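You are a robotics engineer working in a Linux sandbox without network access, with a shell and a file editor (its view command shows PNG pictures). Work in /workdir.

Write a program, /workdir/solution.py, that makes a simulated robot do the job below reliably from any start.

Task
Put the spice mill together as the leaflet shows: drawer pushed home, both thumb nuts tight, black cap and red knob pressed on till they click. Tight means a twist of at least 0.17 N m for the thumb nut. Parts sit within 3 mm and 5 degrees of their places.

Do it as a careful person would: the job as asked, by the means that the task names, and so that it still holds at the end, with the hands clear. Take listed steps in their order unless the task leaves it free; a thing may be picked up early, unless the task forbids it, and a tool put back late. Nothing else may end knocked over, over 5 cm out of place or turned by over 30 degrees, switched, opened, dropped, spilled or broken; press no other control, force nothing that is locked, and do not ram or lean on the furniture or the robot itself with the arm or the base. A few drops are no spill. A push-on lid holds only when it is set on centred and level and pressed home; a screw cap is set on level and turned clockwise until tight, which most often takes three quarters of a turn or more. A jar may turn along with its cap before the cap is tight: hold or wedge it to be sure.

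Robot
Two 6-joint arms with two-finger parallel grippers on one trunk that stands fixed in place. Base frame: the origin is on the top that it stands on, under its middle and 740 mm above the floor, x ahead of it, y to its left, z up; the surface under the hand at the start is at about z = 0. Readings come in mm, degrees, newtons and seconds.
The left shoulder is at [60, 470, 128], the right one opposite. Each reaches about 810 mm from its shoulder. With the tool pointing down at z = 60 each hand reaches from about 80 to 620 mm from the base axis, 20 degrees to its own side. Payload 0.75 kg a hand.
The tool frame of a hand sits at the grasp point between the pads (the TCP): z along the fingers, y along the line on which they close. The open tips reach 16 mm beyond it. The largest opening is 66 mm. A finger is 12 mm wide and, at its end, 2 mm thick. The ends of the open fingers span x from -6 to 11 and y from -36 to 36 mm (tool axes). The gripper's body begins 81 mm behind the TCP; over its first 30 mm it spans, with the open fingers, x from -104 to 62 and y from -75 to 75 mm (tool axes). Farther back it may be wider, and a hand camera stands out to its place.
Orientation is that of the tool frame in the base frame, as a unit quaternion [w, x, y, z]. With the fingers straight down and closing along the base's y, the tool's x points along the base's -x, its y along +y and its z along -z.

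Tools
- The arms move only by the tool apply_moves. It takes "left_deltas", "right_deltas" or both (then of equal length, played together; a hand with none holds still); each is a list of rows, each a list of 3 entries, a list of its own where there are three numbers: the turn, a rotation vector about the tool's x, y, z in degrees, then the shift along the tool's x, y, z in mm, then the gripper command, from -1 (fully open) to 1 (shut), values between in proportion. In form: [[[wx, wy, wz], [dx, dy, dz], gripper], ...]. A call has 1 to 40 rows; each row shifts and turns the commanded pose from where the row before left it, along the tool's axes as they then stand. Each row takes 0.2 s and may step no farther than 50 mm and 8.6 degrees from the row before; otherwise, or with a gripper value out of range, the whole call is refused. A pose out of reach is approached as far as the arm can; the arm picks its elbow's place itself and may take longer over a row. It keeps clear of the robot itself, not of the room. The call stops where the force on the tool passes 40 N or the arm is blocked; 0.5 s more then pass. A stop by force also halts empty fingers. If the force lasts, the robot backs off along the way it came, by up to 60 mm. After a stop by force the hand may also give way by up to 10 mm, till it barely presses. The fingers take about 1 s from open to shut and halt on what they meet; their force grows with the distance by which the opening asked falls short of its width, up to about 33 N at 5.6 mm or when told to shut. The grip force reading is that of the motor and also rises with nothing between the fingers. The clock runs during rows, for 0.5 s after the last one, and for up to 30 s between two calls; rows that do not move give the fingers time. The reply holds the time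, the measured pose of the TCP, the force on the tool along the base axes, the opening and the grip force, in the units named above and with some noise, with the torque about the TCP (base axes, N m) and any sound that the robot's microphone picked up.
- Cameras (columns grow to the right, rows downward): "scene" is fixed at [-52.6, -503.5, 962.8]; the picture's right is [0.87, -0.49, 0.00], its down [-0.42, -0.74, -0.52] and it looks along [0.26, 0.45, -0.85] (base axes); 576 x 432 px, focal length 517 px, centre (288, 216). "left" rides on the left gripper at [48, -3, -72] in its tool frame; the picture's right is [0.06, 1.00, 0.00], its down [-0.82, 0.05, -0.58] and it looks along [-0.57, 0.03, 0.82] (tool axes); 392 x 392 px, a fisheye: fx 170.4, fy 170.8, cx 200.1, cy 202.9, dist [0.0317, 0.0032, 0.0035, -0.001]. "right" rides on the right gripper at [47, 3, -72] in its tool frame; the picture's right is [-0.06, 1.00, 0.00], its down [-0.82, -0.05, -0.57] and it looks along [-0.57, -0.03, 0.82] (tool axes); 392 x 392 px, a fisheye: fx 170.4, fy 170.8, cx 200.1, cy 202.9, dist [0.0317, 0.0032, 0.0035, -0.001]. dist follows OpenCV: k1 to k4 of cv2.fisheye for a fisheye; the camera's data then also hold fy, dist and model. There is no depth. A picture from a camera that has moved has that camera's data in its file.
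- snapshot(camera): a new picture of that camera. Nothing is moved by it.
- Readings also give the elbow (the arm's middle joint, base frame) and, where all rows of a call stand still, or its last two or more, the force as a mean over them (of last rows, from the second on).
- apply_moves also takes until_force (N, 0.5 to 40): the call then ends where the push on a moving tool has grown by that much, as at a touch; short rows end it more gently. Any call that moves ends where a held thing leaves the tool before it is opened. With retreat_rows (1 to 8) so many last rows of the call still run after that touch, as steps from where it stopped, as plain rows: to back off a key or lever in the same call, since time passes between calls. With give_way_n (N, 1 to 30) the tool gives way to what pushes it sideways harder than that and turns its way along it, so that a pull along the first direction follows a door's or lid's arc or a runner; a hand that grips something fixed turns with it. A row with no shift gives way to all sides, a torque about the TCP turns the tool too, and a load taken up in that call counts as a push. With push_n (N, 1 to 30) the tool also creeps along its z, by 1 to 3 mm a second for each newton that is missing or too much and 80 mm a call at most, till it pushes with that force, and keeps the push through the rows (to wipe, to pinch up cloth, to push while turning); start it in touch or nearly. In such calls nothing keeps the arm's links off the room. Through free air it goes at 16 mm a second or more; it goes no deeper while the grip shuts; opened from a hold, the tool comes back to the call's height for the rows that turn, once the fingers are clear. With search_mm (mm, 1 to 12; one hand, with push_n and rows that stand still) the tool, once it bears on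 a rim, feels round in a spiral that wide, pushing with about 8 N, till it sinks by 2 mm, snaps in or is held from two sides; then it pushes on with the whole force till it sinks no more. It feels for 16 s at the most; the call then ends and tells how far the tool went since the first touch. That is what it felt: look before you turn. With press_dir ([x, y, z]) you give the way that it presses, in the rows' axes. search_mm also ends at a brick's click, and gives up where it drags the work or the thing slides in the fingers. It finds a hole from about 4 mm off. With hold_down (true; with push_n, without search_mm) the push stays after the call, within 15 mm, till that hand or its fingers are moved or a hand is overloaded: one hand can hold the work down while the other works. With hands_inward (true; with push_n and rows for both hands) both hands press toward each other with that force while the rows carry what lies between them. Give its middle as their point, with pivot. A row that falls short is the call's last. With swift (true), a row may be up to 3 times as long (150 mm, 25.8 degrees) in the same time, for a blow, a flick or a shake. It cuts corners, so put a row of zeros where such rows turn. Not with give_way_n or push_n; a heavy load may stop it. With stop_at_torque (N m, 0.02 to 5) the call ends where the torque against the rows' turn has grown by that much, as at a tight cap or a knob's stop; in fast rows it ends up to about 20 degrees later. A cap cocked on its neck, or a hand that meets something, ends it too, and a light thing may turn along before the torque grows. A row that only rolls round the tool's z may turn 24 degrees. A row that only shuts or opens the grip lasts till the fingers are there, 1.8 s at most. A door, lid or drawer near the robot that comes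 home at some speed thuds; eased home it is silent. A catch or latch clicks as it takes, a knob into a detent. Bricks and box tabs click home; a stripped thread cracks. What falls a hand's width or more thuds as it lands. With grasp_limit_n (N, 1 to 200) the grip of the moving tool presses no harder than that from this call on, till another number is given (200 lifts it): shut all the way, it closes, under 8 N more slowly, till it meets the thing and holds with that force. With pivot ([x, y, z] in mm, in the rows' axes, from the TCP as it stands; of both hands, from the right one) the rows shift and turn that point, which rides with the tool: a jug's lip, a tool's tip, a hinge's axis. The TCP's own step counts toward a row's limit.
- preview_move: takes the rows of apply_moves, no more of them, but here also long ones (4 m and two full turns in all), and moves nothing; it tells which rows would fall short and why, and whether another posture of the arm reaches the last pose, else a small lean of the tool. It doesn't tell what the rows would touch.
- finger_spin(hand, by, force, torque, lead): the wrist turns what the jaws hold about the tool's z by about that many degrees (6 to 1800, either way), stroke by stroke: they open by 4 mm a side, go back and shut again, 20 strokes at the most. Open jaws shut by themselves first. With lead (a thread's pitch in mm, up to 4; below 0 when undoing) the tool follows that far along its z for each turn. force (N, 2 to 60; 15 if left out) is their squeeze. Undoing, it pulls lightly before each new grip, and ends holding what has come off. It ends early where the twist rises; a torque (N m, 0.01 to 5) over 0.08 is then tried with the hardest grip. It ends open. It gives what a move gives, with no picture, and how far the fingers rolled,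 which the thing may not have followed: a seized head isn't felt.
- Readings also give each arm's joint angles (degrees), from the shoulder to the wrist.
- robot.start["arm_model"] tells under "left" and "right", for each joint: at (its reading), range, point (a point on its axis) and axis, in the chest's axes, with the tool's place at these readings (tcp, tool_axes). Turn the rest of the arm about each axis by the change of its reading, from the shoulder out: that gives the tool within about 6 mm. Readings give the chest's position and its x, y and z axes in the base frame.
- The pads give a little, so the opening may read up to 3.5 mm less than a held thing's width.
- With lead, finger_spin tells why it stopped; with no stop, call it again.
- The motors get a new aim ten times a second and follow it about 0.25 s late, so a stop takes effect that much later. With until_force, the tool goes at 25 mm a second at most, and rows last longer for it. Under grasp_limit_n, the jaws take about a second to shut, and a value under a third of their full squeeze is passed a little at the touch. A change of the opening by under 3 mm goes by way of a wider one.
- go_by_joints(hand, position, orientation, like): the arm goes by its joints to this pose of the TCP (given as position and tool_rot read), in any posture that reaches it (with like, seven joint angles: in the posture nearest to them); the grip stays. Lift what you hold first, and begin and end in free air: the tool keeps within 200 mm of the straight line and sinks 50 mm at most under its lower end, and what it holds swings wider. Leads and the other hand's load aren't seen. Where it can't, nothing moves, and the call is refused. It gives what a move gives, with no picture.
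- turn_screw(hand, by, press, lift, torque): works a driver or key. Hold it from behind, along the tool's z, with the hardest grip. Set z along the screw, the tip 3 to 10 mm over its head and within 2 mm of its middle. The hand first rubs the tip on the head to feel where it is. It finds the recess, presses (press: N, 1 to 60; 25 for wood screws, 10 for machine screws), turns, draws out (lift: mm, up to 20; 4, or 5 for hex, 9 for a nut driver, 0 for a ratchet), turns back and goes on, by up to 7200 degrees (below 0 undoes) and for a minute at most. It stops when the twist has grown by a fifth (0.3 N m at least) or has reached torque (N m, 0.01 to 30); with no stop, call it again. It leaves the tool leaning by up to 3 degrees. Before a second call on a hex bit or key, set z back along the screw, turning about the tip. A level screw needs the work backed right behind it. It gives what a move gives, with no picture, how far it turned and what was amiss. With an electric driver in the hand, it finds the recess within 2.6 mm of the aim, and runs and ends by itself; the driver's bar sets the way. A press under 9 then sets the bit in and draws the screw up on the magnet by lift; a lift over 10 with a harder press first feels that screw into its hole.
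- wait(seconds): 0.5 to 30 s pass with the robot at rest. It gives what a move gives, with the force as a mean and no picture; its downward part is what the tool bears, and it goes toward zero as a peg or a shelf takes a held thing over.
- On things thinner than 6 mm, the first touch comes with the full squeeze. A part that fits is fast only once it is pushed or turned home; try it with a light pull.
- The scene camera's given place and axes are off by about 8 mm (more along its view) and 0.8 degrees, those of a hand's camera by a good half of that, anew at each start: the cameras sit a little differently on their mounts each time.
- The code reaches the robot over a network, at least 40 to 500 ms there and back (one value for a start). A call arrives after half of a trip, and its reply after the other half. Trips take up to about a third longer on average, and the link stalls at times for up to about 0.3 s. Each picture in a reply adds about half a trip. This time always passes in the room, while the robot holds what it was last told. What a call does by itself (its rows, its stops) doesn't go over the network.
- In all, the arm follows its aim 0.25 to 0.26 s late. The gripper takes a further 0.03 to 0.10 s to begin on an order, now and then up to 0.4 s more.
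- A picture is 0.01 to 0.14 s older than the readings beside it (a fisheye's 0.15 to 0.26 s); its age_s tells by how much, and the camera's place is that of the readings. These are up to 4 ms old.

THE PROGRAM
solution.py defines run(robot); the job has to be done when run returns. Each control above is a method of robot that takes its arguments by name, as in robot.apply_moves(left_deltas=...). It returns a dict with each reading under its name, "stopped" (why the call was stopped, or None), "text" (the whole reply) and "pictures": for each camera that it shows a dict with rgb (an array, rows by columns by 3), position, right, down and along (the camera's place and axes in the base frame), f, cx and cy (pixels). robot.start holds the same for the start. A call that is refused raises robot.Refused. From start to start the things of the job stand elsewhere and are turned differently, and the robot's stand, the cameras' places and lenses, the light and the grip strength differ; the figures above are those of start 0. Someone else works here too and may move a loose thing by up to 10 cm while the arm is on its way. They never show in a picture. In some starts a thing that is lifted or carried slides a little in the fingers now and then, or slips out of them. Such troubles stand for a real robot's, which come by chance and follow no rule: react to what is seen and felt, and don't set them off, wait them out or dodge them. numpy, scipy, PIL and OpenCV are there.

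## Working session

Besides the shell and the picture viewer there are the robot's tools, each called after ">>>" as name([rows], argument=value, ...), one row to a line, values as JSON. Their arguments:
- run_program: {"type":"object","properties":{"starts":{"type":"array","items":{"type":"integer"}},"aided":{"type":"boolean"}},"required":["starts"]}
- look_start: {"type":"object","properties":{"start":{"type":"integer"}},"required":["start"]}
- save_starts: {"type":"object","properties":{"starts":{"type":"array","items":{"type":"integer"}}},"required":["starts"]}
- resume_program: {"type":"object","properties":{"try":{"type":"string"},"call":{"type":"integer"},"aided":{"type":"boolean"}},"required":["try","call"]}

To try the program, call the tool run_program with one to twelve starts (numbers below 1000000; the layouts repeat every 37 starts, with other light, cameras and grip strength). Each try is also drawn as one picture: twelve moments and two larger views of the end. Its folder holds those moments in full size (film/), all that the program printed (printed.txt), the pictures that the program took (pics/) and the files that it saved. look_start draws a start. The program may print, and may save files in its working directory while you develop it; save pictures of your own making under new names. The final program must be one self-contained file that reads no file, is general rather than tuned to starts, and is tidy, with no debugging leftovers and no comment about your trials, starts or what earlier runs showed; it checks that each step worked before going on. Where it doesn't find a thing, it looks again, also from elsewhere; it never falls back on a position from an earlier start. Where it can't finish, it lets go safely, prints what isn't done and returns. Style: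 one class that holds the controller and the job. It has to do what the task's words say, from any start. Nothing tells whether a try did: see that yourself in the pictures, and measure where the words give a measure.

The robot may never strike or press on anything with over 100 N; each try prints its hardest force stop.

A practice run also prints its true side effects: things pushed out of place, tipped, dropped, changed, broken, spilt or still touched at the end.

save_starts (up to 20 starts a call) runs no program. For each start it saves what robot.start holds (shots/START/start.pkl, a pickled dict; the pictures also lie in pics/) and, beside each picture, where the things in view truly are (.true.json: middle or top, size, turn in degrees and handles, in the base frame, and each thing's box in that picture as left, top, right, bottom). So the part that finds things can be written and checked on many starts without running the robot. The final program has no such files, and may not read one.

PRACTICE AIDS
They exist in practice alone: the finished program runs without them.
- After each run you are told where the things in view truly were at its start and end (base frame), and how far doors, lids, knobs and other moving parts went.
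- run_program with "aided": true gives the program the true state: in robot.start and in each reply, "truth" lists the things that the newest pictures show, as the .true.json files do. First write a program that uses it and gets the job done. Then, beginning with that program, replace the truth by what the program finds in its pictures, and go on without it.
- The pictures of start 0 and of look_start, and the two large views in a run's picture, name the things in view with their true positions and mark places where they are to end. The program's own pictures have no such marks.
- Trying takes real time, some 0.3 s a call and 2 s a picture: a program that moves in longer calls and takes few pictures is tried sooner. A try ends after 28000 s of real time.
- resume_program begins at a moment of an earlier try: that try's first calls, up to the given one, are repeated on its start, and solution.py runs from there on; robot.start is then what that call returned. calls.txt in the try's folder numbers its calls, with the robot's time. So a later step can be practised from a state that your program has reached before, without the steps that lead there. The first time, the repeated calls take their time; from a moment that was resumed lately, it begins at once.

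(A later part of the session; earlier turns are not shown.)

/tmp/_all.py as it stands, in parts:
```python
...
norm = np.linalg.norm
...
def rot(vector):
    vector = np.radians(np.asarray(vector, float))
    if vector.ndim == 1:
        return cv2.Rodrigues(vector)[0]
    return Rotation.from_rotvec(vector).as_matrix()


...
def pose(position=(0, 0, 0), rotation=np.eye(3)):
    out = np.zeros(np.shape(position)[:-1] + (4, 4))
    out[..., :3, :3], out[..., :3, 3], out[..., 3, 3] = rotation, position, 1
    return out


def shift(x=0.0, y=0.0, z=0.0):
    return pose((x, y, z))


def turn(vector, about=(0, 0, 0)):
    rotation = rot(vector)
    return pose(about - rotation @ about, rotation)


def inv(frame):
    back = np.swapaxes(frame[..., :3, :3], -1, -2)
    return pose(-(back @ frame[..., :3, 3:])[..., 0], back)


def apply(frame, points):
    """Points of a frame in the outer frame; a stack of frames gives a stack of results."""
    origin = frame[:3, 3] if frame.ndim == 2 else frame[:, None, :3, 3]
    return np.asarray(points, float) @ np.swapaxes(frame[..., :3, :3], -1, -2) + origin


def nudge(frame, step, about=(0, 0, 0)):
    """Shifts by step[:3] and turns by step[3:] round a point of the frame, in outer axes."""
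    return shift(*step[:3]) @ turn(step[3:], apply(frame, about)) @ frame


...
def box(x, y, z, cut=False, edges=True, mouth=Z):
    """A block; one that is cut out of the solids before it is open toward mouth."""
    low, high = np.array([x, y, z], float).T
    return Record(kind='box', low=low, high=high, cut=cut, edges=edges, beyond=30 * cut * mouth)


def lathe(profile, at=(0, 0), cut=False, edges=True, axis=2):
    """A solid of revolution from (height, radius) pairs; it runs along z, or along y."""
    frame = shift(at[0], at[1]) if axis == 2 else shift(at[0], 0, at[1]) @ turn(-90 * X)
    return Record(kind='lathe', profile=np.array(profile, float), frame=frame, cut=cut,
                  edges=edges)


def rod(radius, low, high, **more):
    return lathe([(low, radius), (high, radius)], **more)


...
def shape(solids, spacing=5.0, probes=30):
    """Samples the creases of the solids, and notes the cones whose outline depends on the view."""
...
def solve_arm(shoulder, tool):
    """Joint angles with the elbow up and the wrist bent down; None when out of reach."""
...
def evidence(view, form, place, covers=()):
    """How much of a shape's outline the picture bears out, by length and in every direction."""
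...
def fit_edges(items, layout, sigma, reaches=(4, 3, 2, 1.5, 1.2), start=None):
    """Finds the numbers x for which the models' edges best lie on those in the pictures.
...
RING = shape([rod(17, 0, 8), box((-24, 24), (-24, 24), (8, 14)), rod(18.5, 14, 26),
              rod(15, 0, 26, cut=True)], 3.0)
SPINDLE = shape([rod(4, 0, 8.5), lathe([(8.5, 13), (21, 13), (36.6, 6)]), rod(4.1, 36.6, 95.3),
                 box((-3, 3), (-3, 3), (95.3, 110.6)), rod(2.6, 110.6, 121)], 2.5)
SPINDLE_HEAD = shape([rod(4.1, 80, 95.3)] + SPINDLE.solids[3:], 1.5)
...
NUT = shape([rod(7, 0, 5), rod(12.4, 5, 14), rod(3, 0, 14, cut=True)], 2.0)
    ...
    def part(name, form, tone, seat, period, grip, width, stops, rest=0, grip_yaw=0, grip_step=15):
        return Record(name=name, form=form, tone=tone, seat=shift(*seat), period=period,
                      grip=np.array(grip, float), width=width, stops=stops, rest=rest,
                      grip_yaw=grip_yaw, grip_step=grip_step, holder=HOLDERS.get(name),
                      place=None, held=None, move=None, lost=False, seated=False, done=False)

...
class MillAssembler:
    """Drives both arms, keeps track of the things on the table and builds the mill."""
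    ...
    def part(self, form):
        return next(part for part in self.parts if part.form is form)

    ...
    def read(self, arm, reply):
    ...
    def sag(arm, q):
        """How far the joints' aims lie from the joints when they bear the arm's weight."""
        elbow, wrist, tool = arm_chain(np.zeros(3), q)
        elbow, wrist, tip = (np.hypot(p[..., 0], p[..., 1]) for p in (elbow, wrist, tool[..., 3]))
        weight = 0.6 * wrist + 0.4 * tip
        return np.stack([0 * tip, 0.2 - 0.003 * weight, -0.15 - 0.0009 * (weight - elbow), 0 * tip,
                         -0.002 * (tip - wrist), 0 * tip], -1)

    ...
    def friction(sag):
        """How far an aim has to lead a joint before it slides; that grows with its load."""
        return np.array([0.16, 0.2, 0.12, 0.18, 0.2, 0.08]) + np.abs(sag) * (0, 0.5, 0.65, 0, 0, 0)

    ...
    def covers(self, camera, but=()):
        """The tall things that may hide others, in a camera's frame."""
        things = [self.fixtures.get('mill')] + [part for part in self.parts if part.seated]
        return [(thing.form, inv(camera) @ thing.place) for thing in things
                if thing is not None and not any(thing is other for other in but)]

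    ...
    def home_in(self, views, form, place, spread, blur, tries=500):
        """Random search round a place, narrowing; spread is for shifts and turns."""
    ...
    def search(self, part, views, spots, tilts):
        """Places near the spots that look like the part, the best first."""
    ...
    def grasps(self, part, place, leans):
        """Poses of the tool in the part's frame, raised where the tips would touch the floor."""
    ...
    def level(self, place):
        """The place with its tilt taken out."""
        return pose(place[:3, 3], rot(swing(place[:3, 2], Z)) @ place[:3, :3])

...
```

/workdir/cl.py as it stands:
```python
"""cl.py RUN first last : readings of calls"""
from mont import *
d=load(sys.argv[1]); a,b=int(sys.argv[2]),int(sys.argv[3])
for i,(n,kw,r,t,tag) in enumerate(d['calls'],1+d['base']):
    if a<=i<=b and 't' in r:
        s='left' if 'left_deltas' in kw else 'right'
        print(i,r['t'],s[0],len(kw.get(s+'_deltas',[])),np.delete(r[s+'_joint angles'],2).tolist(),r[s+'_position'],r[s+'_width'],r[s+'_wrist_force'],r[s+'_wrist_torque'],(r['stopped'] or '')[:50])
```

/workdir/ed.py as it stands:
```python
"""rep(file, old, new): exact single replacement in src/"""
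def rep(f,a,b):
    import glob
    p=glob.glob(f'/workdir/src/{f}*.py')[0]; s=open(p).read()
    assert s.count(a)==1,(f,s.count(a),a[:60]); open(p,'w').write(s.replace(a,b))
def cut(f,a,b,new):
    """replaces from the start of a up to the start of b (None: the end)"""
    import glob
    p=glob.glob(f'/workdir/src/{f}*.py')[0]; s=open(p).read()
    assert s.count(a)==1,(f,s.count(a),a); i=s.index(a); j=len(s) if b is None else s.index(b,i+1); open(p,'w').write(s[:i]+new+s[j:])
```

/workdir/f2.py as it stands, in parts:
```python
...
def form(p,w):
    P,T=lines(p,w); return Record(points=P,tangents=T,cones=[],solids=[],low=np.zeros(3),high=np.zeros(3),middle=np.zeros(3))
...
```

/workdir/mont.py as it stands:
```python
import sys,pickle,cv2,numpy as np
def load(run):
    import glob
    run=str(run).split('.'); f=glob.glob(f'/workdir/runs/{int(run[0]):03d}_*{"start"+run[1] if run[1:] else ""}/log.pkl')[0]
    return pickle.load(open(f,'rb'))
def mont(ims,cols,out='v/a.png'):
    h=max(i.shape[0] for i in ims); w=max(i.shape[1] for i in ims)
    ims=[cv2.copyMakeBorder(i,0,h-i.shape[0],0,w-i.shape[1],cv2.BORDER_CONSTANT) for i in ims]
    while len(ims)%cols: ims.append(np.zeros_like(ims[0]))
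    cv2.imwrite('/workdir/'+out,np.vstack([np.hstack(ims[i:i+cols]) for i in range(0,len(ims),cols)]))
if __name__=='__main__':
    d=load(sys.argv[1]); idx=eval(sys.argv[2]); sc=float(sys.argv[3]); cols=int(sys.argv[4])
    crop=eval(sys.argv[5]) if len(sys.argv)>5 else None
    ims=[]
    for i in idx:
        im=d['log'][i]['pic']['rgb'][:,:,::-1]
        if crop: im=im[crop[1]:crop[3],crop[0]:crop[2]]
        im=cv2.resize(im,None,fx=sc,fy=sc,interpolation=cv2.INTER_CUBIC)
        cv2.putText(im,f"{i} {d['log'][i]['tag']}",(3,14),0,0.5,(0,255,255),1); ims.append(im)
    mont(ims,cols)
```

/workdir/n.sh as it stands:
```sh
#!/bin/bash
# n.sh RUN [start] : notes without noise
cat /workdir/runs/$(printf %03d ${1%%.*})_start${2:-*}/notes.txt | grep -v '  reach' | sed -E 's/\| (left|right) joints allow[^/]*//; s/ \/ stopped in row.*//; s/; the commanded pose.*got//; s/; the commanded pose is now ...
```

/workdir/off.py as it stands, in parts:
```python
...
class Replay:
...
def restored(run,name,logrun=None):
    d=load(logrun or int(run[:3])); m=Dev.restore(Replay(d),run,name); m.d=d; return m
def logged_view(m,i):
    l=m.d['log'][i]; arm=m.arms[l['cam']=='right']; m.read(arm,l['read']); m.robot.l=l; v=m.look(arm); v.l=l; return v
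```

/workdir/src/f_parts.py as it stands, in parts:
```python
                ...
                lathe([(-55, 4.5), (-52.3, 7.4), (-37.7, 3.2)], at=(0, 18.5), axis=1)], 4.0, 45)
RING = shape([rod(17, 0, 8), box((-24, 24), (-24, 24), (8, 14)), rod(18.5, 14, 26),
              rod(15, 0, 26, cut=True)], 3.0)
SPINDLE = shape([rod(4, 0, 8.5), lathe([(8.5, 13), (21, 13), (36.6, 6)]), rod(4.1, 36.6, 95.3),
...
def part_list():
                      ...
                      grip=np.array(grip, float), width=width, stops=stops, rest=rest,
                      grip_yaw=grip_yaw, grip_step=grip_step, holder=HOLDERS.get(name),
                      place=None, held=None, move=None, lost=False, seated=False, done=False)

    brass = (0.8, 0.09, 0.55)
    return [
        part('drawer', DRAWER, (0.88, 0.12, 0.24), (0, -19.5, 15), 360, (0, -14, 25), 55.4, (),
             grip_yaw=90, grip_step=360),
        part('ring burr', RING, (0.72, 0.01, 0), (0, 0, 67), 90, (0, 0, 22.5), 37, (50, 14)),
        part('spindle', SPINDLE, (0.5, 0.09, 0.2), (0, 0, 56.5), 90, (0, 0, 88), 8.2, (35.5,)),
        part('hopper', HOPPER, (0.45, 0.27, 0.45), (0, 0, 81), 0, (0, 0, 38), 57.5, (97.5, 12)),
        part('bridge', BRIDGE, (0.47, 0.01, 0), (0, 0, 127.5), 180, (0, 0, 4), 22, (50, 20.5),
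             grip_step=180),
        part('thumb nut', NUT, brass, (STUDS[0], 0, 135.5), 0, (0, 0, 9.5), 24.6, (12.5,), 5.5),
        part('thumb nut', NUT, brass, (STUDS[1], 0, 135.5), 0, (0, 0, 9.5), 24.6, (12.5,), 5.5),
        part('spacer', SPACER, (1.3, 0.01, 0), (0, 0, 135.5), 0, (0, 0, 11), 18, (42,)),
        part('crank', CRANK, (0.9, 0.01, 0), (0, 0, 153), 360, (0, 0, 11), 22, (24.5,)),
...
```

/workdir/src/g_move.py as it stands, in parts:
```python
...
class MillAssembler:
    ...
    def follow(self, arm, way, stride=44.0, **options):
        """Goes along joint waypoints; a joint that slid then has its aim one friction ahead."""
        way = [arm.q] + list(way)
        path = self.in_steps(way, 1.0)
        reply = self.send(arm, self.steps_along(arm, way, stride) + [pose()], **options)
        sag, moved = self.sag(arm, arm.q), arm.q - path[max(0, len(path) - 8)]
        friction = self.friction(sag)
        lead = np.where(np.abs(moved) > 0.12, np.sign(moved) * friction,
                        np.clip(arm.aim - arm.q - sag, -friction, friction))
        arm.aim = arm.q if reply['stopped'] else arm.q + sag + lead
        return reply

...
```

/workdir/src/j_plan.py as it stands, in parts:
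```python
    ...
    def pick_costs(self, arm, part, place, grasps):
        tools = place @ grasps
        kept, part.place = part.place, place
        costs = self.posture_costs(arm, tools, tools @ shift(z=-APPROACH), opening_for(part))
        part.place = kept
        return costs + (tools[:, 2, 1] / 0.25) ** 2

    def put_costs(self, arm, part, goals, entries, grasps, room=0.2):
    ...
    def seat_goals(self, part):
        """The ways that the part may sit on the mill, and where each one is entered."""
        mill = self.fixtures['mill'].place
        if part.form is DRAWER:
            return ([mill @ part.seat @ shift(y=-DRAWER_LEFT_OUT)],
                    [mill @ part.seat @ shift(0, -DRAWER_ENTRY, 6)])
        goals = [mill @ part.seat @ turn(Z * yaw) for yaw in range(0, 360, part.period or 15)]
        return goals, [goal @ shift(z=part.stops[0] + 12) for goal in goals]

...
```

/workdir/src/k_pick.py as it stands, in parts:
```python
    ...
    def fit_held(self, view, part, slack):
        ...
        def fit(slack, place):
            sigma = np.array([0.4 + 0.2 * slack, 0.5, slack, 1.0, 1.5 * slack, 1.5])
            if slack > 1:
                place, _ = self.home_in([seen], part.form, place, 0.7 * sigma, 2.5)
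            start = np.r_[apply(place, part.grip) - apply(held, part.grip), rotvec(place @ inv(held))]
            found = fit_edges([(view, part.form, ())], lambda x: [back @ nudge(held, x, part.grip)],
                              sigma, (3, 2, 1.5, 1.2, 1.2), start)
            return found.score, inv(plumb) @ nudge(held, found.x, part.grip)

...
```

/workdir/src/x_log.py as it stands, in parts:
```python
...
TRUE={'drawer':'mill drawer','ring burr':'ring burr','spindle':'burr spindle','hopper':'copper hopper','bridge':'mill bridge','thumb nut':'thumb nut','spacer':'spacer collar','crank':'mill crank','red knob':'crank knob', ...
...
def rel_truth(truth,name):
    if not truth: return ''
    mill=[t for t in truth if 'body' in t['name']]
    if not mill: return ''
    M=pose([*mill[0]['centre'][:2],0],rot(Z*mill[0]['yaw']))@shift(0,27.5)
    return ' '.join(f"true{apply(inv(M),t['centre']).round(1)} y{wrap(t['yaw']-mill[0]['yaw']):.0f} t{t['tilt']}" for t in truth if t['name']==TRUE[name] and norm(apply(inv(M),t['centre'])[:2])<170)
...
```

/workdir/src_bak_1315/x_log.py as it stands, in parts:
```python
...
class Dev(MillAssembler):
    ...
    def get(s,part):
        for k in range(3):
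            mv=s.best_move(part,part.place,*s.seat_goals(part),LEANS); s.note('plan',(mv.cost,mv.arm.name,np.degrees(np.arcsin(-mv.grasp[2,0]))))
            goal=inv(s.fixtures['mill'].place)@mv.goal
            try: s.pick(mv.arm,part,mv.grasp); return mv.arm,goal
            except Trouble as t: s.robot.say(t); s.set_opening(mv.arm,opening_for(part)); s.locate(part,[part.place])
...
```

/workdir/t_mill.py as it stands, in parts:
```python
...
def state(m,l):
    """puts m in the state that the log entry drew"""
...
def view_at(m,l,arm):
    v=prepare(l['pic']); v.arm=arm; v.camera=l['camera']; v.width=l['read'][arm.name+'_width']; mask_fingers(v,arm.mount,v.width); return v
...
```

View /workdir/v/a.png

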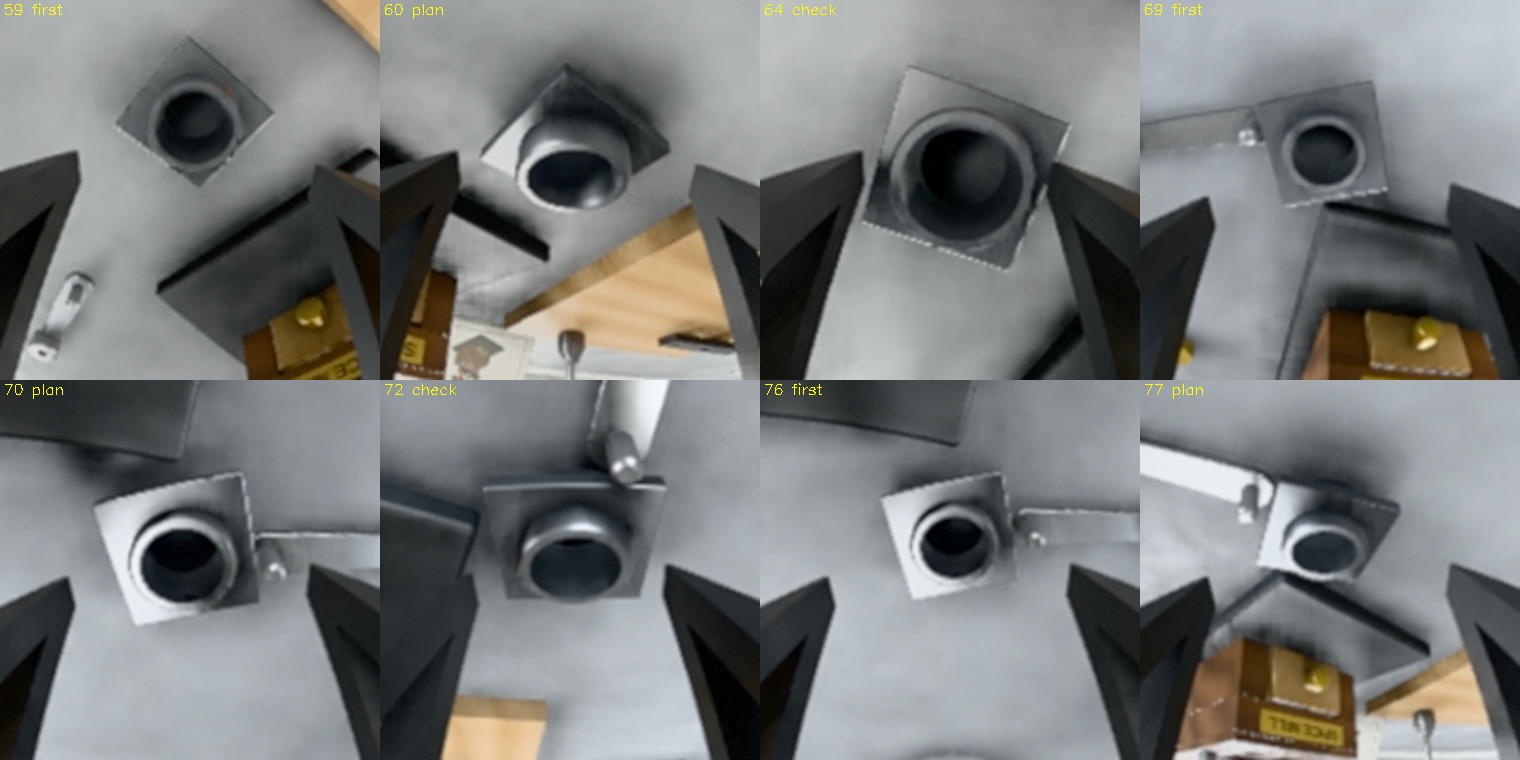

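```bash
cd /workdir && python3 cl.py 35.9 628 660 | cut -c1-200; W=150 ./n.sh 35 9 | grep stance; python3 - <<'EOF'
from off import *
d=load('35.9')
for i in (631,638,656): 
    n,kw,r,t,tag=d['calls'][i-1]; print(i,n,{k:(np.round([a[0]+a[1]+[a[2]] for a in v],2).tolist()[:3] if 'deltas' in k else v) for k,v in kw.items()}, [l for l in r['text'].split('\n') if not l.startswith(('left_','right_','chest'))])
EOF
```

```text
628 1010.9 r 3 [51.9, 42.2, 39.4, 2.3, 81.1, 0.4] [424.9, 8.5, 163.1] 31.6 [13.7, 17.4, 4.3] [-0.1, 0.15, 0.03] 
630 1012.6 r 4 [52.1, 41.8, 40.3, 1.8, 80.7, -58.9] [424.6, 7.5, 162.7] 31.6 [8.8, 11.3, 0.2] [-0.01, 0.14, 0.03] 
631 1016.5 r 7 [51.5, 41.1, 40.3, 1.9, 81.4, 60.7] [426.9, 2.3, 169.0] 16.4 [5.7, 4.3, 5.8] [-0.19, 0.12, 0.0] 
632 1017.3 r 0 [50.9, 41.0, 40.3, 1.5, 81.6, 60.6] [432.4, -3.0, 170.2] 7.2 [7.7, 7.3, 7.7] [-0.17, 0.07, 0.04] 
633 1019.1 r 4 [51.5, 40.7, 40.3, 1.8, 81.5, 1.1] [426.6, 1.2, 173.7] 31.8 [7.0, 7.9, 3.9] [-0.21, 0.06, -0.03] 
634 1020.6 r 4 [52.2, 42.0, 39.3, 2.0, 80.9, 0.7] [423.9, 10.1, 166.3] 31.8 [-1.6, -1.1, 1.3] [-0.24, 0.09, -0.02] 
636 1022.2 r 4 [52.2, 42.4, 39.1, 2.4, 80.9, -59.2] [423.3, 11.9, 163.5] 32.4 [4.7, 6.7, 2.7] [-0.21, 0.01, 0.01] 
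637 1023.5 r 3 [51.6, 42.0, 40.7, 2.5, 80.9, -59.8] [425.1, 5.3, 157.6] 32.4 [8.9, 11.5, 0.3] [0.16, -0.02, 0.02] 
638 1030.6 r 7 [51.9, 41.8, 40.5, 2.4, 83.4, 16.6] [417.6, 0.3, 158.9] 16.9 [-3.3, -5.8, 0.1] [0.06, -0.1, -0.01] stopped in row 6 (right hand): the torque grew by 
639 1031.4 r 0 [52.0, 41.7, 40.6, 2.3, 83.5, 16.6] [417.1, -0.1, 158.6] 14.7 [3.7, 4.7, 2.9] [0.1, -0.07, -0.02] 
640 1032.6 r 2 [52.0, 41.8, 41.2, 2.4, 82.7, 0.9] [417.7, 1.3, 155.3] 32.4 [10.9, 13.7, 3.2] [-0.23, 0.13, 0.03] 
641 1034.0 r 4 [52.0, 42.5, 38.7, 2.2, 81.5, 0.5] [425.4, 9.4, 164.4] 32.4 [-10.6, -13.6, -4.9] [0.14, -0.02, -0.02] 
643 1035.4 r 2 [52.0, 42.6, 38.6, 2.1, 81.5, -16.0] [425.8, 9.3, 164.4] 32.4 [-3.2, -2.9, 0.9] [-0.16, 0.17, -0.02] 
644 1036.4 r 2 [51.4, 42.8, 38.6, 3.0, 81.7, -17.0] [427.7, 7.3, 161.3] 32.4 [-7.1, -9.2, -2.7] [-0.04, -0.07, -0.03] 
645 1042.2 r 17 [51.4, 42.9, 38.7, 2.9, 81.4, 12.7] [428.2, 7.4, 160.6] 22.6 [0.1, 0.7, 2.5] [0.0, -0.36, -0.04] 
646 1043.0 r 0 [51.5, 43.0, 38.3, 2.8, 81.7, 12.7] [428.2, 7.5, 160.7] 22.6 [9.6, 11.0, 3.7] [-0.23, 0.03, -0.03] 
647 1044.4 r 2 [51.5, 43.0, 38.9, 2.8, 81.3, -1.1] [428.1, 7.9, 158.7] 32.1 [-1.3, -0.6, -2.5] [0.11, -0.14, -0.03] 
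648 1045.4 r 2 [51.5, 42.9, 38.5, 2.8, 81.6, -1.7] [428.0, 7.6, 161.0] 32.1 [-5.6, -7.0, -5.1] [0.11, -0.1, -0.01] 
650 1047.1 r 4 [51.5, 43.0, 38.0, 2.7, 81.9, -61.1] [428.5, 7.6, 162.8] 32.1 [8.8, 10.7, 3.8] [-0.17, 0.16, 0.06] 
651 1051.1 r 7 [51.0, 42.9, 37.6, 2.6, 82.0, 58.6] [432.7, 4.9, 166.6] 23.4 [-6.3, -8.0, -2.7] [0.15, -0.14, 0.0] 
652 1053.5 r 7 [51.5, 42.8, 37.5, 2.7, 82.1, -61.1] [428.4, 8.3, 168.5] 32.1 [0.7, 1.4, 2.3] [-0.02, 0.16, 0.02] 
653 1054.7 r 3 [51.5, 42.7, 39.1, 2.6, 81.2, -61.7] [428.0, 7.3, 160.0] 32.2 [1.6, 3.1, 6.9] [-0.13, 0.19, 0.01] 
654 1057.8 r 7 [51.5, 42.9, 38.7, 2.4, 81.5, 57.6] [429.1, 6.5, 159.9] 24.7 [2.2, 2.3, 3.4] [-0.3, 0.15, 0.03] 
655 1059.8 r 6 [51.7, 43.0, 38.7, 2.6, 81.7, -60.5] [426.0, 8.4, 159.0] 32.5 [-2.5, -3.0, 0.6] [-0.2, 0.07, 0.0] 
656 1061.0 r 3 [51.6, 45.1, 36.6, 2.7, 82.9, -61.5] [428.4, 9.4, 148.8] 32.5 [-11.1, -13.5, -4.2] [0.14, -0.17, -0.05] 
657 1062.8 r 7 [51.4, 45.3, 36.5, 2.8, 83.3, -31.3] [428.9, 7.8, 147.3] 25.6 [-2.3, -3.7, -0.7] [-0.24, 0.18, 0.09] stopped in row 5 (right hand): the torque grew by 
658 1063.7 r 0 [51.4, 45.2, 36.5, 2.8, 83.2, -31.9] [428.8, 8.1, 147.5] 24.9 [10.9, 14.3, 6.8] [-0.32, 0.15, 0.17] 
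659 1065.1 r 3 [51.4, 45.1, 37.0, 2.8, 83.4, -2.0] [427.7, 6.3, 146.4] 33.4 [-9.1, -10.2, -1.9] [0.16, -0.12, 0.1] 
660 1066.5 r 4 [51.5, 44.3, 38.2, 2.5, 82.5, -1.1] [427.3, 6.3, 148.3] 33.5 [12.0, 15.1, -0.4] [0.03, 0.05, 0.13] 
119 p49 204s stance 0.42 left [ 0. 0.17 -0.98] [ 0. -0.98 -0.17]
393 p117 565s stance 2.38 left [ 0.1 0. -0.99] [-0.99 0. -0.1 ]
548 p142 830s stance 12.57 right [-0.19 0.16 -0.97] [ 0.74 -0.62 -0.24]
673 p152 1085s stance 12.69 right [-0.19 0.16 -0.97] [ 0.74 -0.62 -0.24]
752 p169 1198s stance 1.69 left [ 0.34 0. -0.94] [-0.94 -0. -0.34]
631 apply_moves {'right_deltas': [[0.0, 0.0, 0.0, 0.0, 0.0, 0.0, 1.0], [0.0, 0.0, 20.0, 0.0, 0.0, 0.0, 1.0], [0.0, 0.0, 20.0, 0.0, 0.0, 0.0, 1.0]], 'stop_at_torque': 0.12, 'grasp_limit_n': 12} ['t: 1016.5', "right joints allow a turn about the tool's z of: [110.0, -230.0]"]
638 apply_moves {'right_deltas': [[0.0, 0.0, 0.0, 0.0, 0.0, 0.0, 1.0], [0.0, 0.0, 20.0, 0.0, 0.0, 0.0, 1.0], [0.0, 0.0, 20.0, 0.0, 0.0, 0.0, 1.0]], 'stop_at_torque': 0.12, 'grasp_limit_n': 12} ['t: 1030.6', "right joints allow a turn about the tool's z of: [150.0, -190.0]", 'stopped in row 6 (right hand): the torque grew by the amount asked; the commanded pose is now the measured one']
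656 apply_moves {'right_deltas': [[-0.53, 0.23, -0.3, 1.36, -0.27, 4.87, 0.03], [-0.53, 0.23, -0.3, 1.38, -0.23, 4.87, 0.03], [0.0, 0.0, 0.0, 0.0, 0.0, 0.0, 0.03]]} ['t: 1061.0', "right joints allow a turn about the tool's z of: [230.0, -110.0]"]
```

```bash
cd /workdir && for s in 9 15 4; do echo == $s; W=250 ./n.sh 35 $s | awk '/===== thumb nut/{c=1} /===== spacer/{c=0} c' | grep -E "stroke (True|False True)|inspect|stance" | sed -E 's/thumb nut inspect ([0-9.]+) \[ ?[-0-9.]+ +[-0-9.]+ +([-0-9.]+)[^]]*\]/i \1 z\2/; s/true\[ ?(-?)4[^]]*\]/\1n/g' | cut -d' ' -f1,4- | tr '\n' ';' | sed 's/; *\([0-9]* str\)/\n\1/g'; echo; done
```

```text
== 9
393 i 0.34 z2.92 -n y158 t0;393 stance 2.38 left [ 0.1 0. -0.99] [-0.99 0. -0.1 ]
437 stroke False True 23.00 [-1.82 -7.16 2.59] 0.03;441 i 0.45 z1.18 -n y-82 t0
443 stroke True False 23.40 [-0.17 -0.06 -1.03] 0.05;446 i 0.40 z1.26 -n y-113 t0
466 stroke False True 22.90 [-6.04 -2.17 -0.93] -0.01;470 i 0.40 z-0.18 -n y147 t0
472 stroke True False 22.20 [-0.65 -0.68 -1.23] 0.12;475 i 0.39 z-0.21 -n y142 t0
477 stroke False True 23.90 [ 2.45 -0.49 -0.61] -0.01;481 i 0.41 z-0.1 -n y142 t0
483 stroke True False 22.70 [ 1.92 0.56 -1.61] -0.03;487 i 0.41 z0.08 -n y135 t0
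491 stroke False True 23.90 [0.92 0.42 0.19] -0.03;494 i 0.41 z-0.12 -n y135 t0
496 stroke True True 22.60 [0.67 0.1 0.01] 0.01;499 i 0.42 z-0.26 -n y133 t0
501 stroke True True 22.40 [ 1.36 -0.23 0.94] 0.05;504 i 0.41 z-0.09 -n y132 t0;507 i 0.46 z0.14 -n y132 t0;548 i 0.32 z5.67 -n y132 t0 n y-82 t0;548 stance 12.57 right [-0.19 0.16 -0.97] [ 0.74 -0.62 -0.24]
618 stroke False True 23.80 [-0.6 -1.69 2.72] 0.01;622 i 0.56 z0.61 -n y132 t0 n y-123 t0
625 stroke True False 22.60 [-1.69 -0.5 -0.52] 0.12;629 i 0.49 z0.89 -n y132 t0 n y-124 t0;635 i 0.49 z0.6 -n y132 t0 n y-124 t0
638 stroke False True 16.90 [10.69 -0.06 -0.1 ] -0.00;642 i 0.56 z0.78 -n y132 t0 n y-125 t0
645 stroke True False 22.60 [ 0.41 -0.6 1.41] 0.03;649 i 0.53 z0.72 -n y132 t0 n y-125 t0
657 stroke False True 25.60 [ 3.33 -0.92 14.31] 0.09;661 i 0.47 z0.36 -n y132 t0 n y-127 t0
664 stroke True False 0.00 [-4.04 -1.36 -8.1 ] -0.02;668 i 0.49 z0.72 -n y132 t0 n y-127 t0;671 i 0.55 z0.15 -n y132 t0 n y-127 t0;673 stance 12.69 right [-0.19 0.16 -0.97] [ 0.74 -0.62 -0.24]
690 stroke False True 12.50 [ -1.01 -11.86 -10.46] 0.04;694 i 0.49 z0.79 -n y132 t0 n y-127 t0
697 stroke True True 23.20 [ 0.86 -0.15 3.72] -0.00;701 i 0.46 z0.58 -n y132 t0 n y-144 t0
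703 stroke True True 22.30 [-1.09 0.73 -0.46] -0.01;707 i 0.48 z0.47 -n y132 t0 n y-144 t0;710 i 0.55 z0.48 -n y132 t0 n y-144 t0;
== 15
398 i 0.51 z4.82 -n y-97 t0;398 stance 2.19 left [ 0.07 0. -1. ] [-1. -0. -0.07]
449 stroke False True 23.00 [-0.87 -0.2 -2.56] -0.06;452 i 0.48 z-0.4 -n y-110 t0
455 stroke True True 22.30 [-0.64 -0.66 0.2 ] -0.02;458 i 0.47 z-0.21 -n y-116 t0
460 stroke True True 22.40 [ 0.76 -0.3 0.05] -0.07;463 i 0.48 z-0.61 -n y-117 t0;466 i 0.53 z-0.15 -n y-117 t0;504 i 0.49 z4.22 -n y-117 t0 n y-169 t0;504 stance 8.47 left [-0.03 -0.17 -0.98] [ 0.17 0.97 -0.17]
539 stroke False True 2.30 [ -1.92 -0.51 -13.4 ] -0.01;543 i 0.52 z0.68 -n y-117 t0 n y134 t0
545 stroke True False 23.70 [ 0.54 -0.41 4.32] 0.12;549 i 0.50 z0.43 -n y-117 t0 n y103 t0
583 stroke False True 24.30 [2.71 0.04 1.1 ] 0.03;587 i 0.52 z-0.75 -n y-117 t0 n y171 t0
590 stroke True False 23.60 [ 1.45 0.01 -1.18] 0.03;593 i 0.57 z-0.22 -n y-117 t0 n y168 t0
596 stroke False True 23.80 [ 3.96 -3.72 -0.34] -0.15;600 i 0.55 z-0.23 -n y-118 t0 n y166 t0
602 stroke True False 24.10 [-2.05 -1.07 0.69] 0.09;606 i 0.52 z-0.11 -n y-118 t0 n y165 t0
608 stroke False True 23.00 [ 4.09 -3.57 -1.86] -0.09;612 i 0.53 z-0.28 -n y-118 t0 n y164 t0
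614 stroke True True 22.50 [-1.58 0.99 -0.97] -0.12;617 i 0.53 z-0.43 -n y-118 t0 n y163 t0
619 stroke True True 22.70 [-2.1 0.7 -0.69] -0.07;623 i 0.51 z-0.09 -n y-118 t0 n y162 t0;626 i 0.58 z-0.09 -n y-118 t0 n y162 t0;
== 4
477 i 0.49 z2.68 -n y67 t0;477 stance 4.28 right [ 0.11 -0.09 -0.99] [-0.76 0.64 -0.14]
550 stroke False True 16.00 [-6.4 -6.06 -4.55] 0.01;554 i 0.44 z-0.3 -n y43 t0
557 stroke True False 0.10 [17.27 2.69 -7.69] 0.03;561 i 0.49 z0.49 -n y43 t0
564 stroke False True 20.80 [ 8.13 -3.91 -1.39] -0.20;568 i 0.47 z0.35 -n y38 t0
571 stroke True True 22.40 [ 1.78 0.79 -0.31] -0.04;575 i 0.50 z0.35 -n y31 t0
577 stroke True True 22.30 [-0.4 0.03 0.02] -0.06;580 i 0.45 z0.42 -n y31 t0;583 i 0.53 z0.47 -n y31 t0;622 i 0.38 z5.18 -n y31 t0 n y178 t0;622 stance 4.44 right [-0.07 0. -1. ] [ 1. -0. -0.07]
675 stroke False True 23.60 [0.2 0.19 1.16] -0.00;678 i 0.47 z0.13 -n y31 t0 n y164 t0
680 stroke True True 22.40 [-0.98 0.47 1.29] -0.16;683 i 0.48 z0.25 -n y31 t0 n y158 t0
685 stroke True True 22.40 [0.03 0.34 0.33] -0.05;688 i 0.44 z0.34 -n y31 t0 n y156 t0;691 i 0.43 z0.46 -n y31 t0 n y156 t0;
```

```bash
cd /workdir && cat > fr3.py <<'EOF'
"""exact aims from the logs; lag by direction"""
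from off import *
def series(run,name):
    d=load(run); m=MillAssembler(Replay(d)); arm=m.arms[name=='right']; cmd=None; out=[]; prevq=arm.q.copy(); preva=None
    for i,(n,kw,r,t,tag) in enumerate(d['calls'],1):
        if 't' not in r: continue
        mine=(name+'_deltas' in kw) or kw.get('hand')==name
        if not mine: continue
        m.read(arm,r); q=arm.q.copy(); ok=False
        if n=='go_by_joints':
            w,x,y,z=kw['orientation']; cmd=pose(kw['position'],Rotation.from_quat([x,y,z,w]).as_matrix())
        elif r['stopped'] or 'push_n' in kw: cmd=None
        elif cmd is not None:
            for w,dd,g in kw[name+'_deltas']: cmd=cmd@pose(dd,rot(w))
            ok=len(kw[name+'_deltas'])>1 and 'stop_at_torque' not in kw
        a=None if cmd is None else solve_arm(arm.shoulder,cmd)
        if ok and a is not None: out.append((i,q,q-prevq,a,m.sag(arm,q),len(kw[name+'_deltas'])))
        prevq=q
    return out
if __name__=='__main__':
  for run in sys.argv[1:]:
    for name in('left','right'):
        S=series(run,name); q,dq,a,sag=[np.array([s[k] for s in S]) for k in(1,2,3,4)]; n=np.array([s[5] for s in S]); lag=a-q-sag; F=MillAssembler.friction(sag); o=f'{run} {name[0]} {len(S)}'
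        for j in range(5):
            k=(np.abs(dq[:,j])>.3)&(n<=5)&(np.abs(dq[:,j])<6)
            if k.sum()<8: o+=' | --'; continue
            A=np.c_[np.ones(k.sum()),np.sign(dq[k,j])*F[k,j]]; y=lag[k,j]; w=np.ones(len(y))
            for _ in range(5): c=np.linalg.lstsq(A*w[:,None],y*w,rcond=None)[0]; e=y-A@c; w=1/np.sqrt(1+(e/.15)**2)
            o+=' | %5.2f x%.2f e%.2f'%(c[0],c[1],np.median(abs(e)))
        print(o)
EOF
python3 fr3.py 35.4 35.9 35.15 35.19 34.1 34.6 34.10
```

```text
35.4 l 103 |  0.06 x0.48 e0.12 |  0.18 x0.98 e0.23 | -0.19 x1.32 e0.23 | -0.11 x0.73 e0.12 |  0.16 x1.06 e0.21
35.4 r 360 |  0.04 x0.58 e0.08 |  0.08 x0.97 e0.14 | -0.10 x0.99 e0.28 |  0.00 x0.66 e0.10 |  0.04 x1.26 e0.20
35.9 l 258 |  0.00 x0.69 e0.08 |  0.05 x1.04 e0.16 | -0.02 x0.99 e0.35 | -0.11 x0.92 e0.14 | -0.01 x0.86 e0.24
35.9 r 188 |  0.02 x0.34 e0.08 |  0.16 x0.89 e0.21 | -0.01 x0.46 e0.33 |  0.04 x0.50 e0.14 | -0.01 x0.33 e0.25
35.15 l 258 | -0.00 x0.65 e0.09 |  0.05 x0.95 e0.13 | -0.06 x1.00 e0.21 | -0.01 x0.88 e0.11 |  0.01 x1.22 e0.17
35.15 r 140 | -0.03 x0.64 e0.09 |  0.15 x1.03 e0.09 | -0.04 x1.26 e0.16 | -0.06 x0.80 e0.11 |  0.03 x0.74 e0.19
35.19 l 262 | -0.03 x0.76 e0.07 |  0.08 x0.95 e0.13 | -0.05 x0.90 e0.20 | -0.03 x0.72 e0.11 | -0.04 x0.42 e0.16
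35.19 r 307 |  0.06 x0.57 e0.07 |  0.04 x1.03 e0.18 |  0.15 x0.84 e0.31 |  0.00 x0.50 e0.08 | -0.16 x0.71 e0.22
34.1 l 142 | -0.03 x1.04 e0.06 |  0.05 x0.96 e0.13 | -0.06 x1.01 e0.14 | -0.07 x0.63 e0.09 |  0.02 x0.78 e0.15
34.1 r 136 |  0.03 x0.60 e0.06 |  0.09 x0.98 e0.14 | -0.11 x1.03 e0.23 |  0.05 x0.54 e0.10 |  0.02 x0.62 e0.19
34.6 l 225 |  0.02 x0.46 e0.08 |  0.10 x0.98 e0.14 | -0.13 x1.13 e0.19 | -0.04 x0.73 e0.11 |  0.03 x1.10 e0.17
34.6 r 140 | -0.01 x0.59 e0.07 |  0.07 x0.97 e0.11 |  0.05 x1.19 e0.18 | -0.03 x0.95 e0.11 | -0.06 x0.89 e0.16
34.10 l 196 | -0.01 x1.00 e0.09 |  0.15 x0.98 e0.14 | -0.16 x1.08 e0.31 |  0.03 x0.79 e0.15 |  0.02 x0.70 e0.22
34.10 r 228 | -0.00 x0.65 e0.08 |  0.11 x0.98 e0.20 | -0.05 x0.83 e0.31 |  0.04 x0.79 e0.09 |  0.00 x0.84 e0.24
```

```bash
cd /workdir && cat > p3.py <<'EOF'
from off import *
def free_fit(v,form,place,sig=(3,3,5,4,4,4)):
    back=inv(v.camera); f=fit_edges([(v,form,())],lambda x:[back@nudge(place,x,form.middle)],sig,(2.5,2,1.5,1.2)); p=nudge(place,f.x,form.middle); return evidence(v,form,back@p),f.score,p
def views(run,idx,key):
    m=restored(f'{int(run.split(".")[0]):03d}_start{run.split(".")[1]}','0',run); out=[]
    for a in m.arms: a.holding=None
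    for i in idx:
        v=logged_view(m,i); l=v.l; v.camera=l['camera']; c=[l['camera']@p for k,p in l['shapes'] if k==key]; t=[t for t in l['truth'] if t['name']==TRUE[{'NUT':'thumb nut','RING':'ring burr'}[key]] and t['tilt']>170][0]
        p=min(c,key=lambda p:norm(p[:3,3]-t['centre'])); out.append((v,p,t))
    return m,out
if __name__=='__main__':
  m,V=views('35.19',[38,39,91,92,93,94],'NUT')
  V=[(v,m.level(p)@turn(180*X,(0,0,9.5))) for v,p,t in V]
  for rb in(6.5,7,7.5):
    for rh in(3,3.5,4,4.4):
        f=shape([rod(rb,0,5),rod(12.4,5,14),rod(3,0,14,cut=True),lathe([(-30,rh),(0,rh),(rh-2.9,2.9),(2,0.1)],cut=False,edges=True)][:3],2.0) if 0 else shape([rod(rb,0,5),rod(12.4,5,14),lathe([(0,rh),(rh-2.99,3),(14,3)],cut=True)],2.0)
        print(rb,rh,np.array([free_fit(v,f,p)[0] for v,p in V]))
  print('up',np.array([free_fit(v,NUT,p@turn(180*X,(0,0,9.5)))[0] for v,p in V]))
  m,V=views('35.23',[69,70,71,72,76,77,81,82,87,88],'RING')
  V=[(v,pose(apply(p,RING.middle)*(1,1,0)+13*Z,rot(Z*t['yaw']))@turn(180*X)@shift(*-RING.middle)) for v,p,t in V]
  V=[(v,m.home_in([v],RING,p,np.array([2,2,2,1,1,3]),1.5)[0]) for v,p in V]
  print('up',np.array([free_fit(v,RING,p@turn(180*X,(0,0,11)))[0] for v,p in V]))
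  for rb in(15,16,17):
    for rh in(12,13,14):
      for zf in(8,9.5):
        f=shape([rod(rb,0,zf),box((-24,24),(-24,24),(zf,14)),rod(18.5,14,26),lathe([(0,rh),(26,15)],cut=True)],3.0)
        e=np.array([free_fit(v,f,p)[0] for v,p in V]); print(rb,rh,zf,e,e.mean().round(3))
EOF
python3 p3.py
```

```text
6.5 3 [0.45 0.51 0.47 0.55 0.54 0.5 ]
6.5 3.5 [0.44 0.52 0.48 0.55 0.55 0.53]
6.5 4 [0.2  0.49 0.45 0.53 0.53 0.54]
6.5 4.4 [0.06 0.47 0.43 0.5  0.51 0.52]
7 3 [0.46 0.5  0.48 0.54 0.53 0.54]
7 3.5 [0.45 0.51 0.45 0.55 0.55 0.57]
7 4 [0.43 0.5  0.44 0.54 0.55 0.58]
7 4.4 [0.36 0.47 0.43 0.51 0.53 0.56]
7.5 3 [0.47 0.48 0.46 0.53 0.51 0.53]
7.5 3.5 [0.47 0.5  0.44 0.54 0.53 0.56]
7.5 4 [0.45 0.48 0.43 0.53 0.53 0.56]
7.5 4.4 [0.43 0.46 0.42 0.51 0.52 0.57]
up [0.55 0.5  0.43 0.5  0.49 0.5 ]
up [0.32 0.53 0.43 0.22 0.51 0.29 0.37 0.38 0.29 0.3 ]
15 12 8 [0.42 0.54 0.38 0.27 0.49 0.43 0.5  0.42 0.39 0.41] 0.426
15 12 9.5 [0.44 0.51 0.41 0.33 0.47 0.42 0.48 0.41 0.37 0.41] 0.425
15 13 8 [0.48 0.58 0.4  0.26 0.55 0.45 0.5  0.49 0.39 0.42] 0.452
15 13 9.5 [0.47 0.58 0.41 0.32 0.55 0.4  0.48 0.5  0.4  0.41] 0.453
15 14 8 [0.42 0.51 0.4  0.27 0.48 0.37 0.49 0.41 0.38 0.42] 0.415
15 14 9.5 [0.36 0.46 0.38 0.32 0.47 0.32 0.48 0.38 0.33 0.4 ] 0.391
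16 12 8 [0.45 0.55 0.38 0.28 0.48 0.48 0.45 0.43 0.32 0.38] 0.422
16 12 9.5 [0.48 0.54 0.41 0.32 0.47 0.47 0.43 0.46 0.31 0.39] 0.429
16 13 8 [0.55 0.64 0.41 0.26 0.57 0.51 0.51 0.52 0.42 0.43] 0.481
16 13 9.5 [0.54 0.67 0.42 0.38 0.58 0.48 0.53 0.52 0.44 0.4 ] 0.496
16 14 8 [0.43 0.58 0.4  0.28 0.5  0.4  0.47 0.45 0.39 0.42] 0.432
16 14 9.5 [0.4  0.56 0.37 0.36 0.5  0.35 0.44 0.43 0.39 0.38] 0.419
17 12 8 [0.39 0.53 0.33 0.22 0.51 0.5  0.39 0.42 0.31 0.43] 0.404
17 12 9.5 [0.41 0.57 0.38 0.33 0.53 0.47 0.41 0.42 0.33 0.38] 0.422
17 13 8 [0.5  0.68 0.37 0.25 0.6  0.55 0.5  0.54 0.43 0.47] 0.489
17 13 9.5 [0.49 0.71 0.38 0.33 0.63 0.51 0.52 0.54 0.44 0.42] 0.497
17 14 8 [0.45 0.66 0.45 0.29 0.57 0.45 0.49 0.49 0.44 0.43] 0.474
17 14 9.5 [0.45 0.62 0.45 0.39 0.58 0.43 0.48 0.45 0.43 0.37] 0.465
```

```bash
cd /workdir && cat > /tmp/fix2.py <<'EOF'
from ed import *
rep('g_', """        sag, moved = self.sag(arm, arm.q), arm.q - path[max(0, len(path) - 8)]
        friction = self.friction(sag)
        lead = np.where(np.abs(moved) > 0.12, np.sign(moved) * friction,
                        np.clip(arm.aim - arm.q - sag, -friction, friction))
""", """        sag, before = self.sag(arm, arm.q), path[max(0, len(path) - 8)]
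        friction, sense = self.friction(sag), np.sign(path[-1] - before)
        lead = np.where((arm.q - before) * sense > 0.12, sense * friction,
                        np.clip(arm.aim - arm.q - sag, -friction, friction))
""")
rep('f_', """RING = shape([rod(17, 0, 8), box((-24, 24), (-24, 24), (8, 14)), rod(18.5, 14, 26),
              rod(15, 0, 26, cut=True)], 3.0)""", """RING = shape([rod(16.7, 0, 8.7), box((-24, 24), (-24, 24), (8.7, 14)), rod(18.5, 14, 26),
              lathe([(0, 13), (26, 15)], cut=True)], 3.0)""")
rep('f_', "90, (0, 0, 22.5), 37", "90, (0, 0, 24), 37")
rep('j_', "goal @ shift(z=part.stops[0] + 12) for", "goal @ shift(z=part.stops[0] + 20) for")
rep('j_', "        return costs + (tools[:, 2, 1] / 0.25) ** 2\n", """        end_on = (part.form is SPINDLE) * np.clip(grasps[:, 2, 0] - 0.1, 0, 0.3)
        return costs + (tools[:, 2, 1] / 0.25) ** 2 + 20 * end_on
""")
rep('k_', "            sigma = np.array([0.4 + 0.2 * slack, 0.5, slack, 1.0, 1.5 * slack, 1.5])\n",
"""            across = slack if part.form.reach > 40 else 0.4 + 0.2 * slack
            sigma = np.array([across, 0.5, slack, 1.0, 1.5 * slack, 1.5])
""")
EOF
python3 /tmp/fix2.py; cat > /tmp/t7.py <<'EOF'
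import sys; sys.path.insert(0,'/workdir')
from t_mill import *
import re
for run in ['34.1','34.6','34.7','34.10','34.23','35.4','35.9','35.14','35.15','35.19']:
    r,s=run.split('.'); name=f'{int(r):03d}_start{s}'
    m=restored(name,'0',run)
    i=int(re.search(r' p(\d+) \d+s spindle inspect',open(f'runs/{name}/notes.txt').read()).group(1)); l=m.d['log'][i]
    arm,M=state(m,l); v=view_at(m,l,arm); sp=m.part(SPINDLE); back=inv(v.camera)@M; o=run
    for form in(SPINDLE,SPINDLE_HEAD):
        best=max((fit_edges([(v,form,m.covers(v.camera,[sp]))],lambda x:[back@sp.seat@turn(Z*yaw)@nudge(pose(),x)],(.5,.5,2,1.5,1.5,15),(3,2,1.5,1.2),np.r_[0,0,0,a,b,0]) for yaw in(0,) for a,b in((0,0),(1.5,0),(-1.5,0),(0,1.5),(0,-1.5))),key=lambda f:f.score)
        o+=f' | {best.score:.2f} {best.counts} {best.x}'
    print(o,rel_truth(l['truth'],'spindle'))
EOF
python3 /tmp/t7.py
```

```text
34.1 | 0.19 [164] [-0.36 -0.16  0.05  0.44  0.17  0.79] | 0.20 [141] [-0.14 -0.06 -0.95  0.54  0.04  1.42] true[ -0.1  -0.4 117. ] y-178 t0
34.6 | 0.15 [164] [-0.25  0.37  0.23  0.42 -0.91 -1.32] | 0.17 [140] [-0.08  0.03 -1.32  0.3  -1.32  0.12] true[  0.1   0.9 117. ] y81 t0
34.7 | 0.16 [159] [ 0.33 -0.2   0.75 -0.33  0.56 -7.26] | 0.16 [135] [-0.08 -0.02 -0.04 -0.25  0.85 -8.18] true[  0.5  -0.6 117. ] y86 t0
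34.10 | 0.15 [164] [ 0.12  0.36 -0.01  0.21  0.07 -4.39] | 0.20 [133] [ 0.04  0.36 -0.03  0.2   0.09 -8.34] true[ -1.    0.5 117. ] y7 t1
34.23 | 0.21 [153] [ 0.1   0.02 -1.28 -0.37  1.08 16.7 ] | 0.27 [138] [-0.06  0.12  0.43 -0.44  1.64 18.84] true[ -0.7   0.7 117. ] y-2 t0
35.4 | 0.27 [172] [-0.23  0.6   1.45  0.26  0.18  8.68] | 0.28 [140] [ 0.12  0.14 -1.94 -1.08 -0.26  6.09] true[  0.7   0.1 117. ] y82 t0
35.9 | 0.09 [175] [ 0.43 -0.32 -0.52  0.14 -0.15  4.93] | 0.11 [137] [ 0.25 -0.06 -0.15  0.24 -0.07  5.74] true[ -0.6  -0.4 117. ] y-89 t0
35.14 | 0.06 [82] [ 0.05  0.06  0.33 -1.99  0.08 -2.2 ] | 0.07 [96] [ 0.04  0.01 -0.04 -1.47 -0.21 -2.09] true[-12.2 -21.5 126. ] y-83 t37
35.15 | 0.19 [174] [ 0.24 -0.07  1.18 -0.69 -0.17 -1.52] | 0.18 [140] [-0.03  0.01 -1.19 -0.09 -0.03 -1.95] true[  0.3   0.2 117. ] y175 t0
35.19 | 0.13 [164] [-0.32 -0.13  1.02  0.64  0.02  3.45] | 0.14 [139] [-0.1  -0.1  -0.6  -0.06 -0.21  4.1 ] true[  0.5  -0.5 117. ] y-180 t0
```

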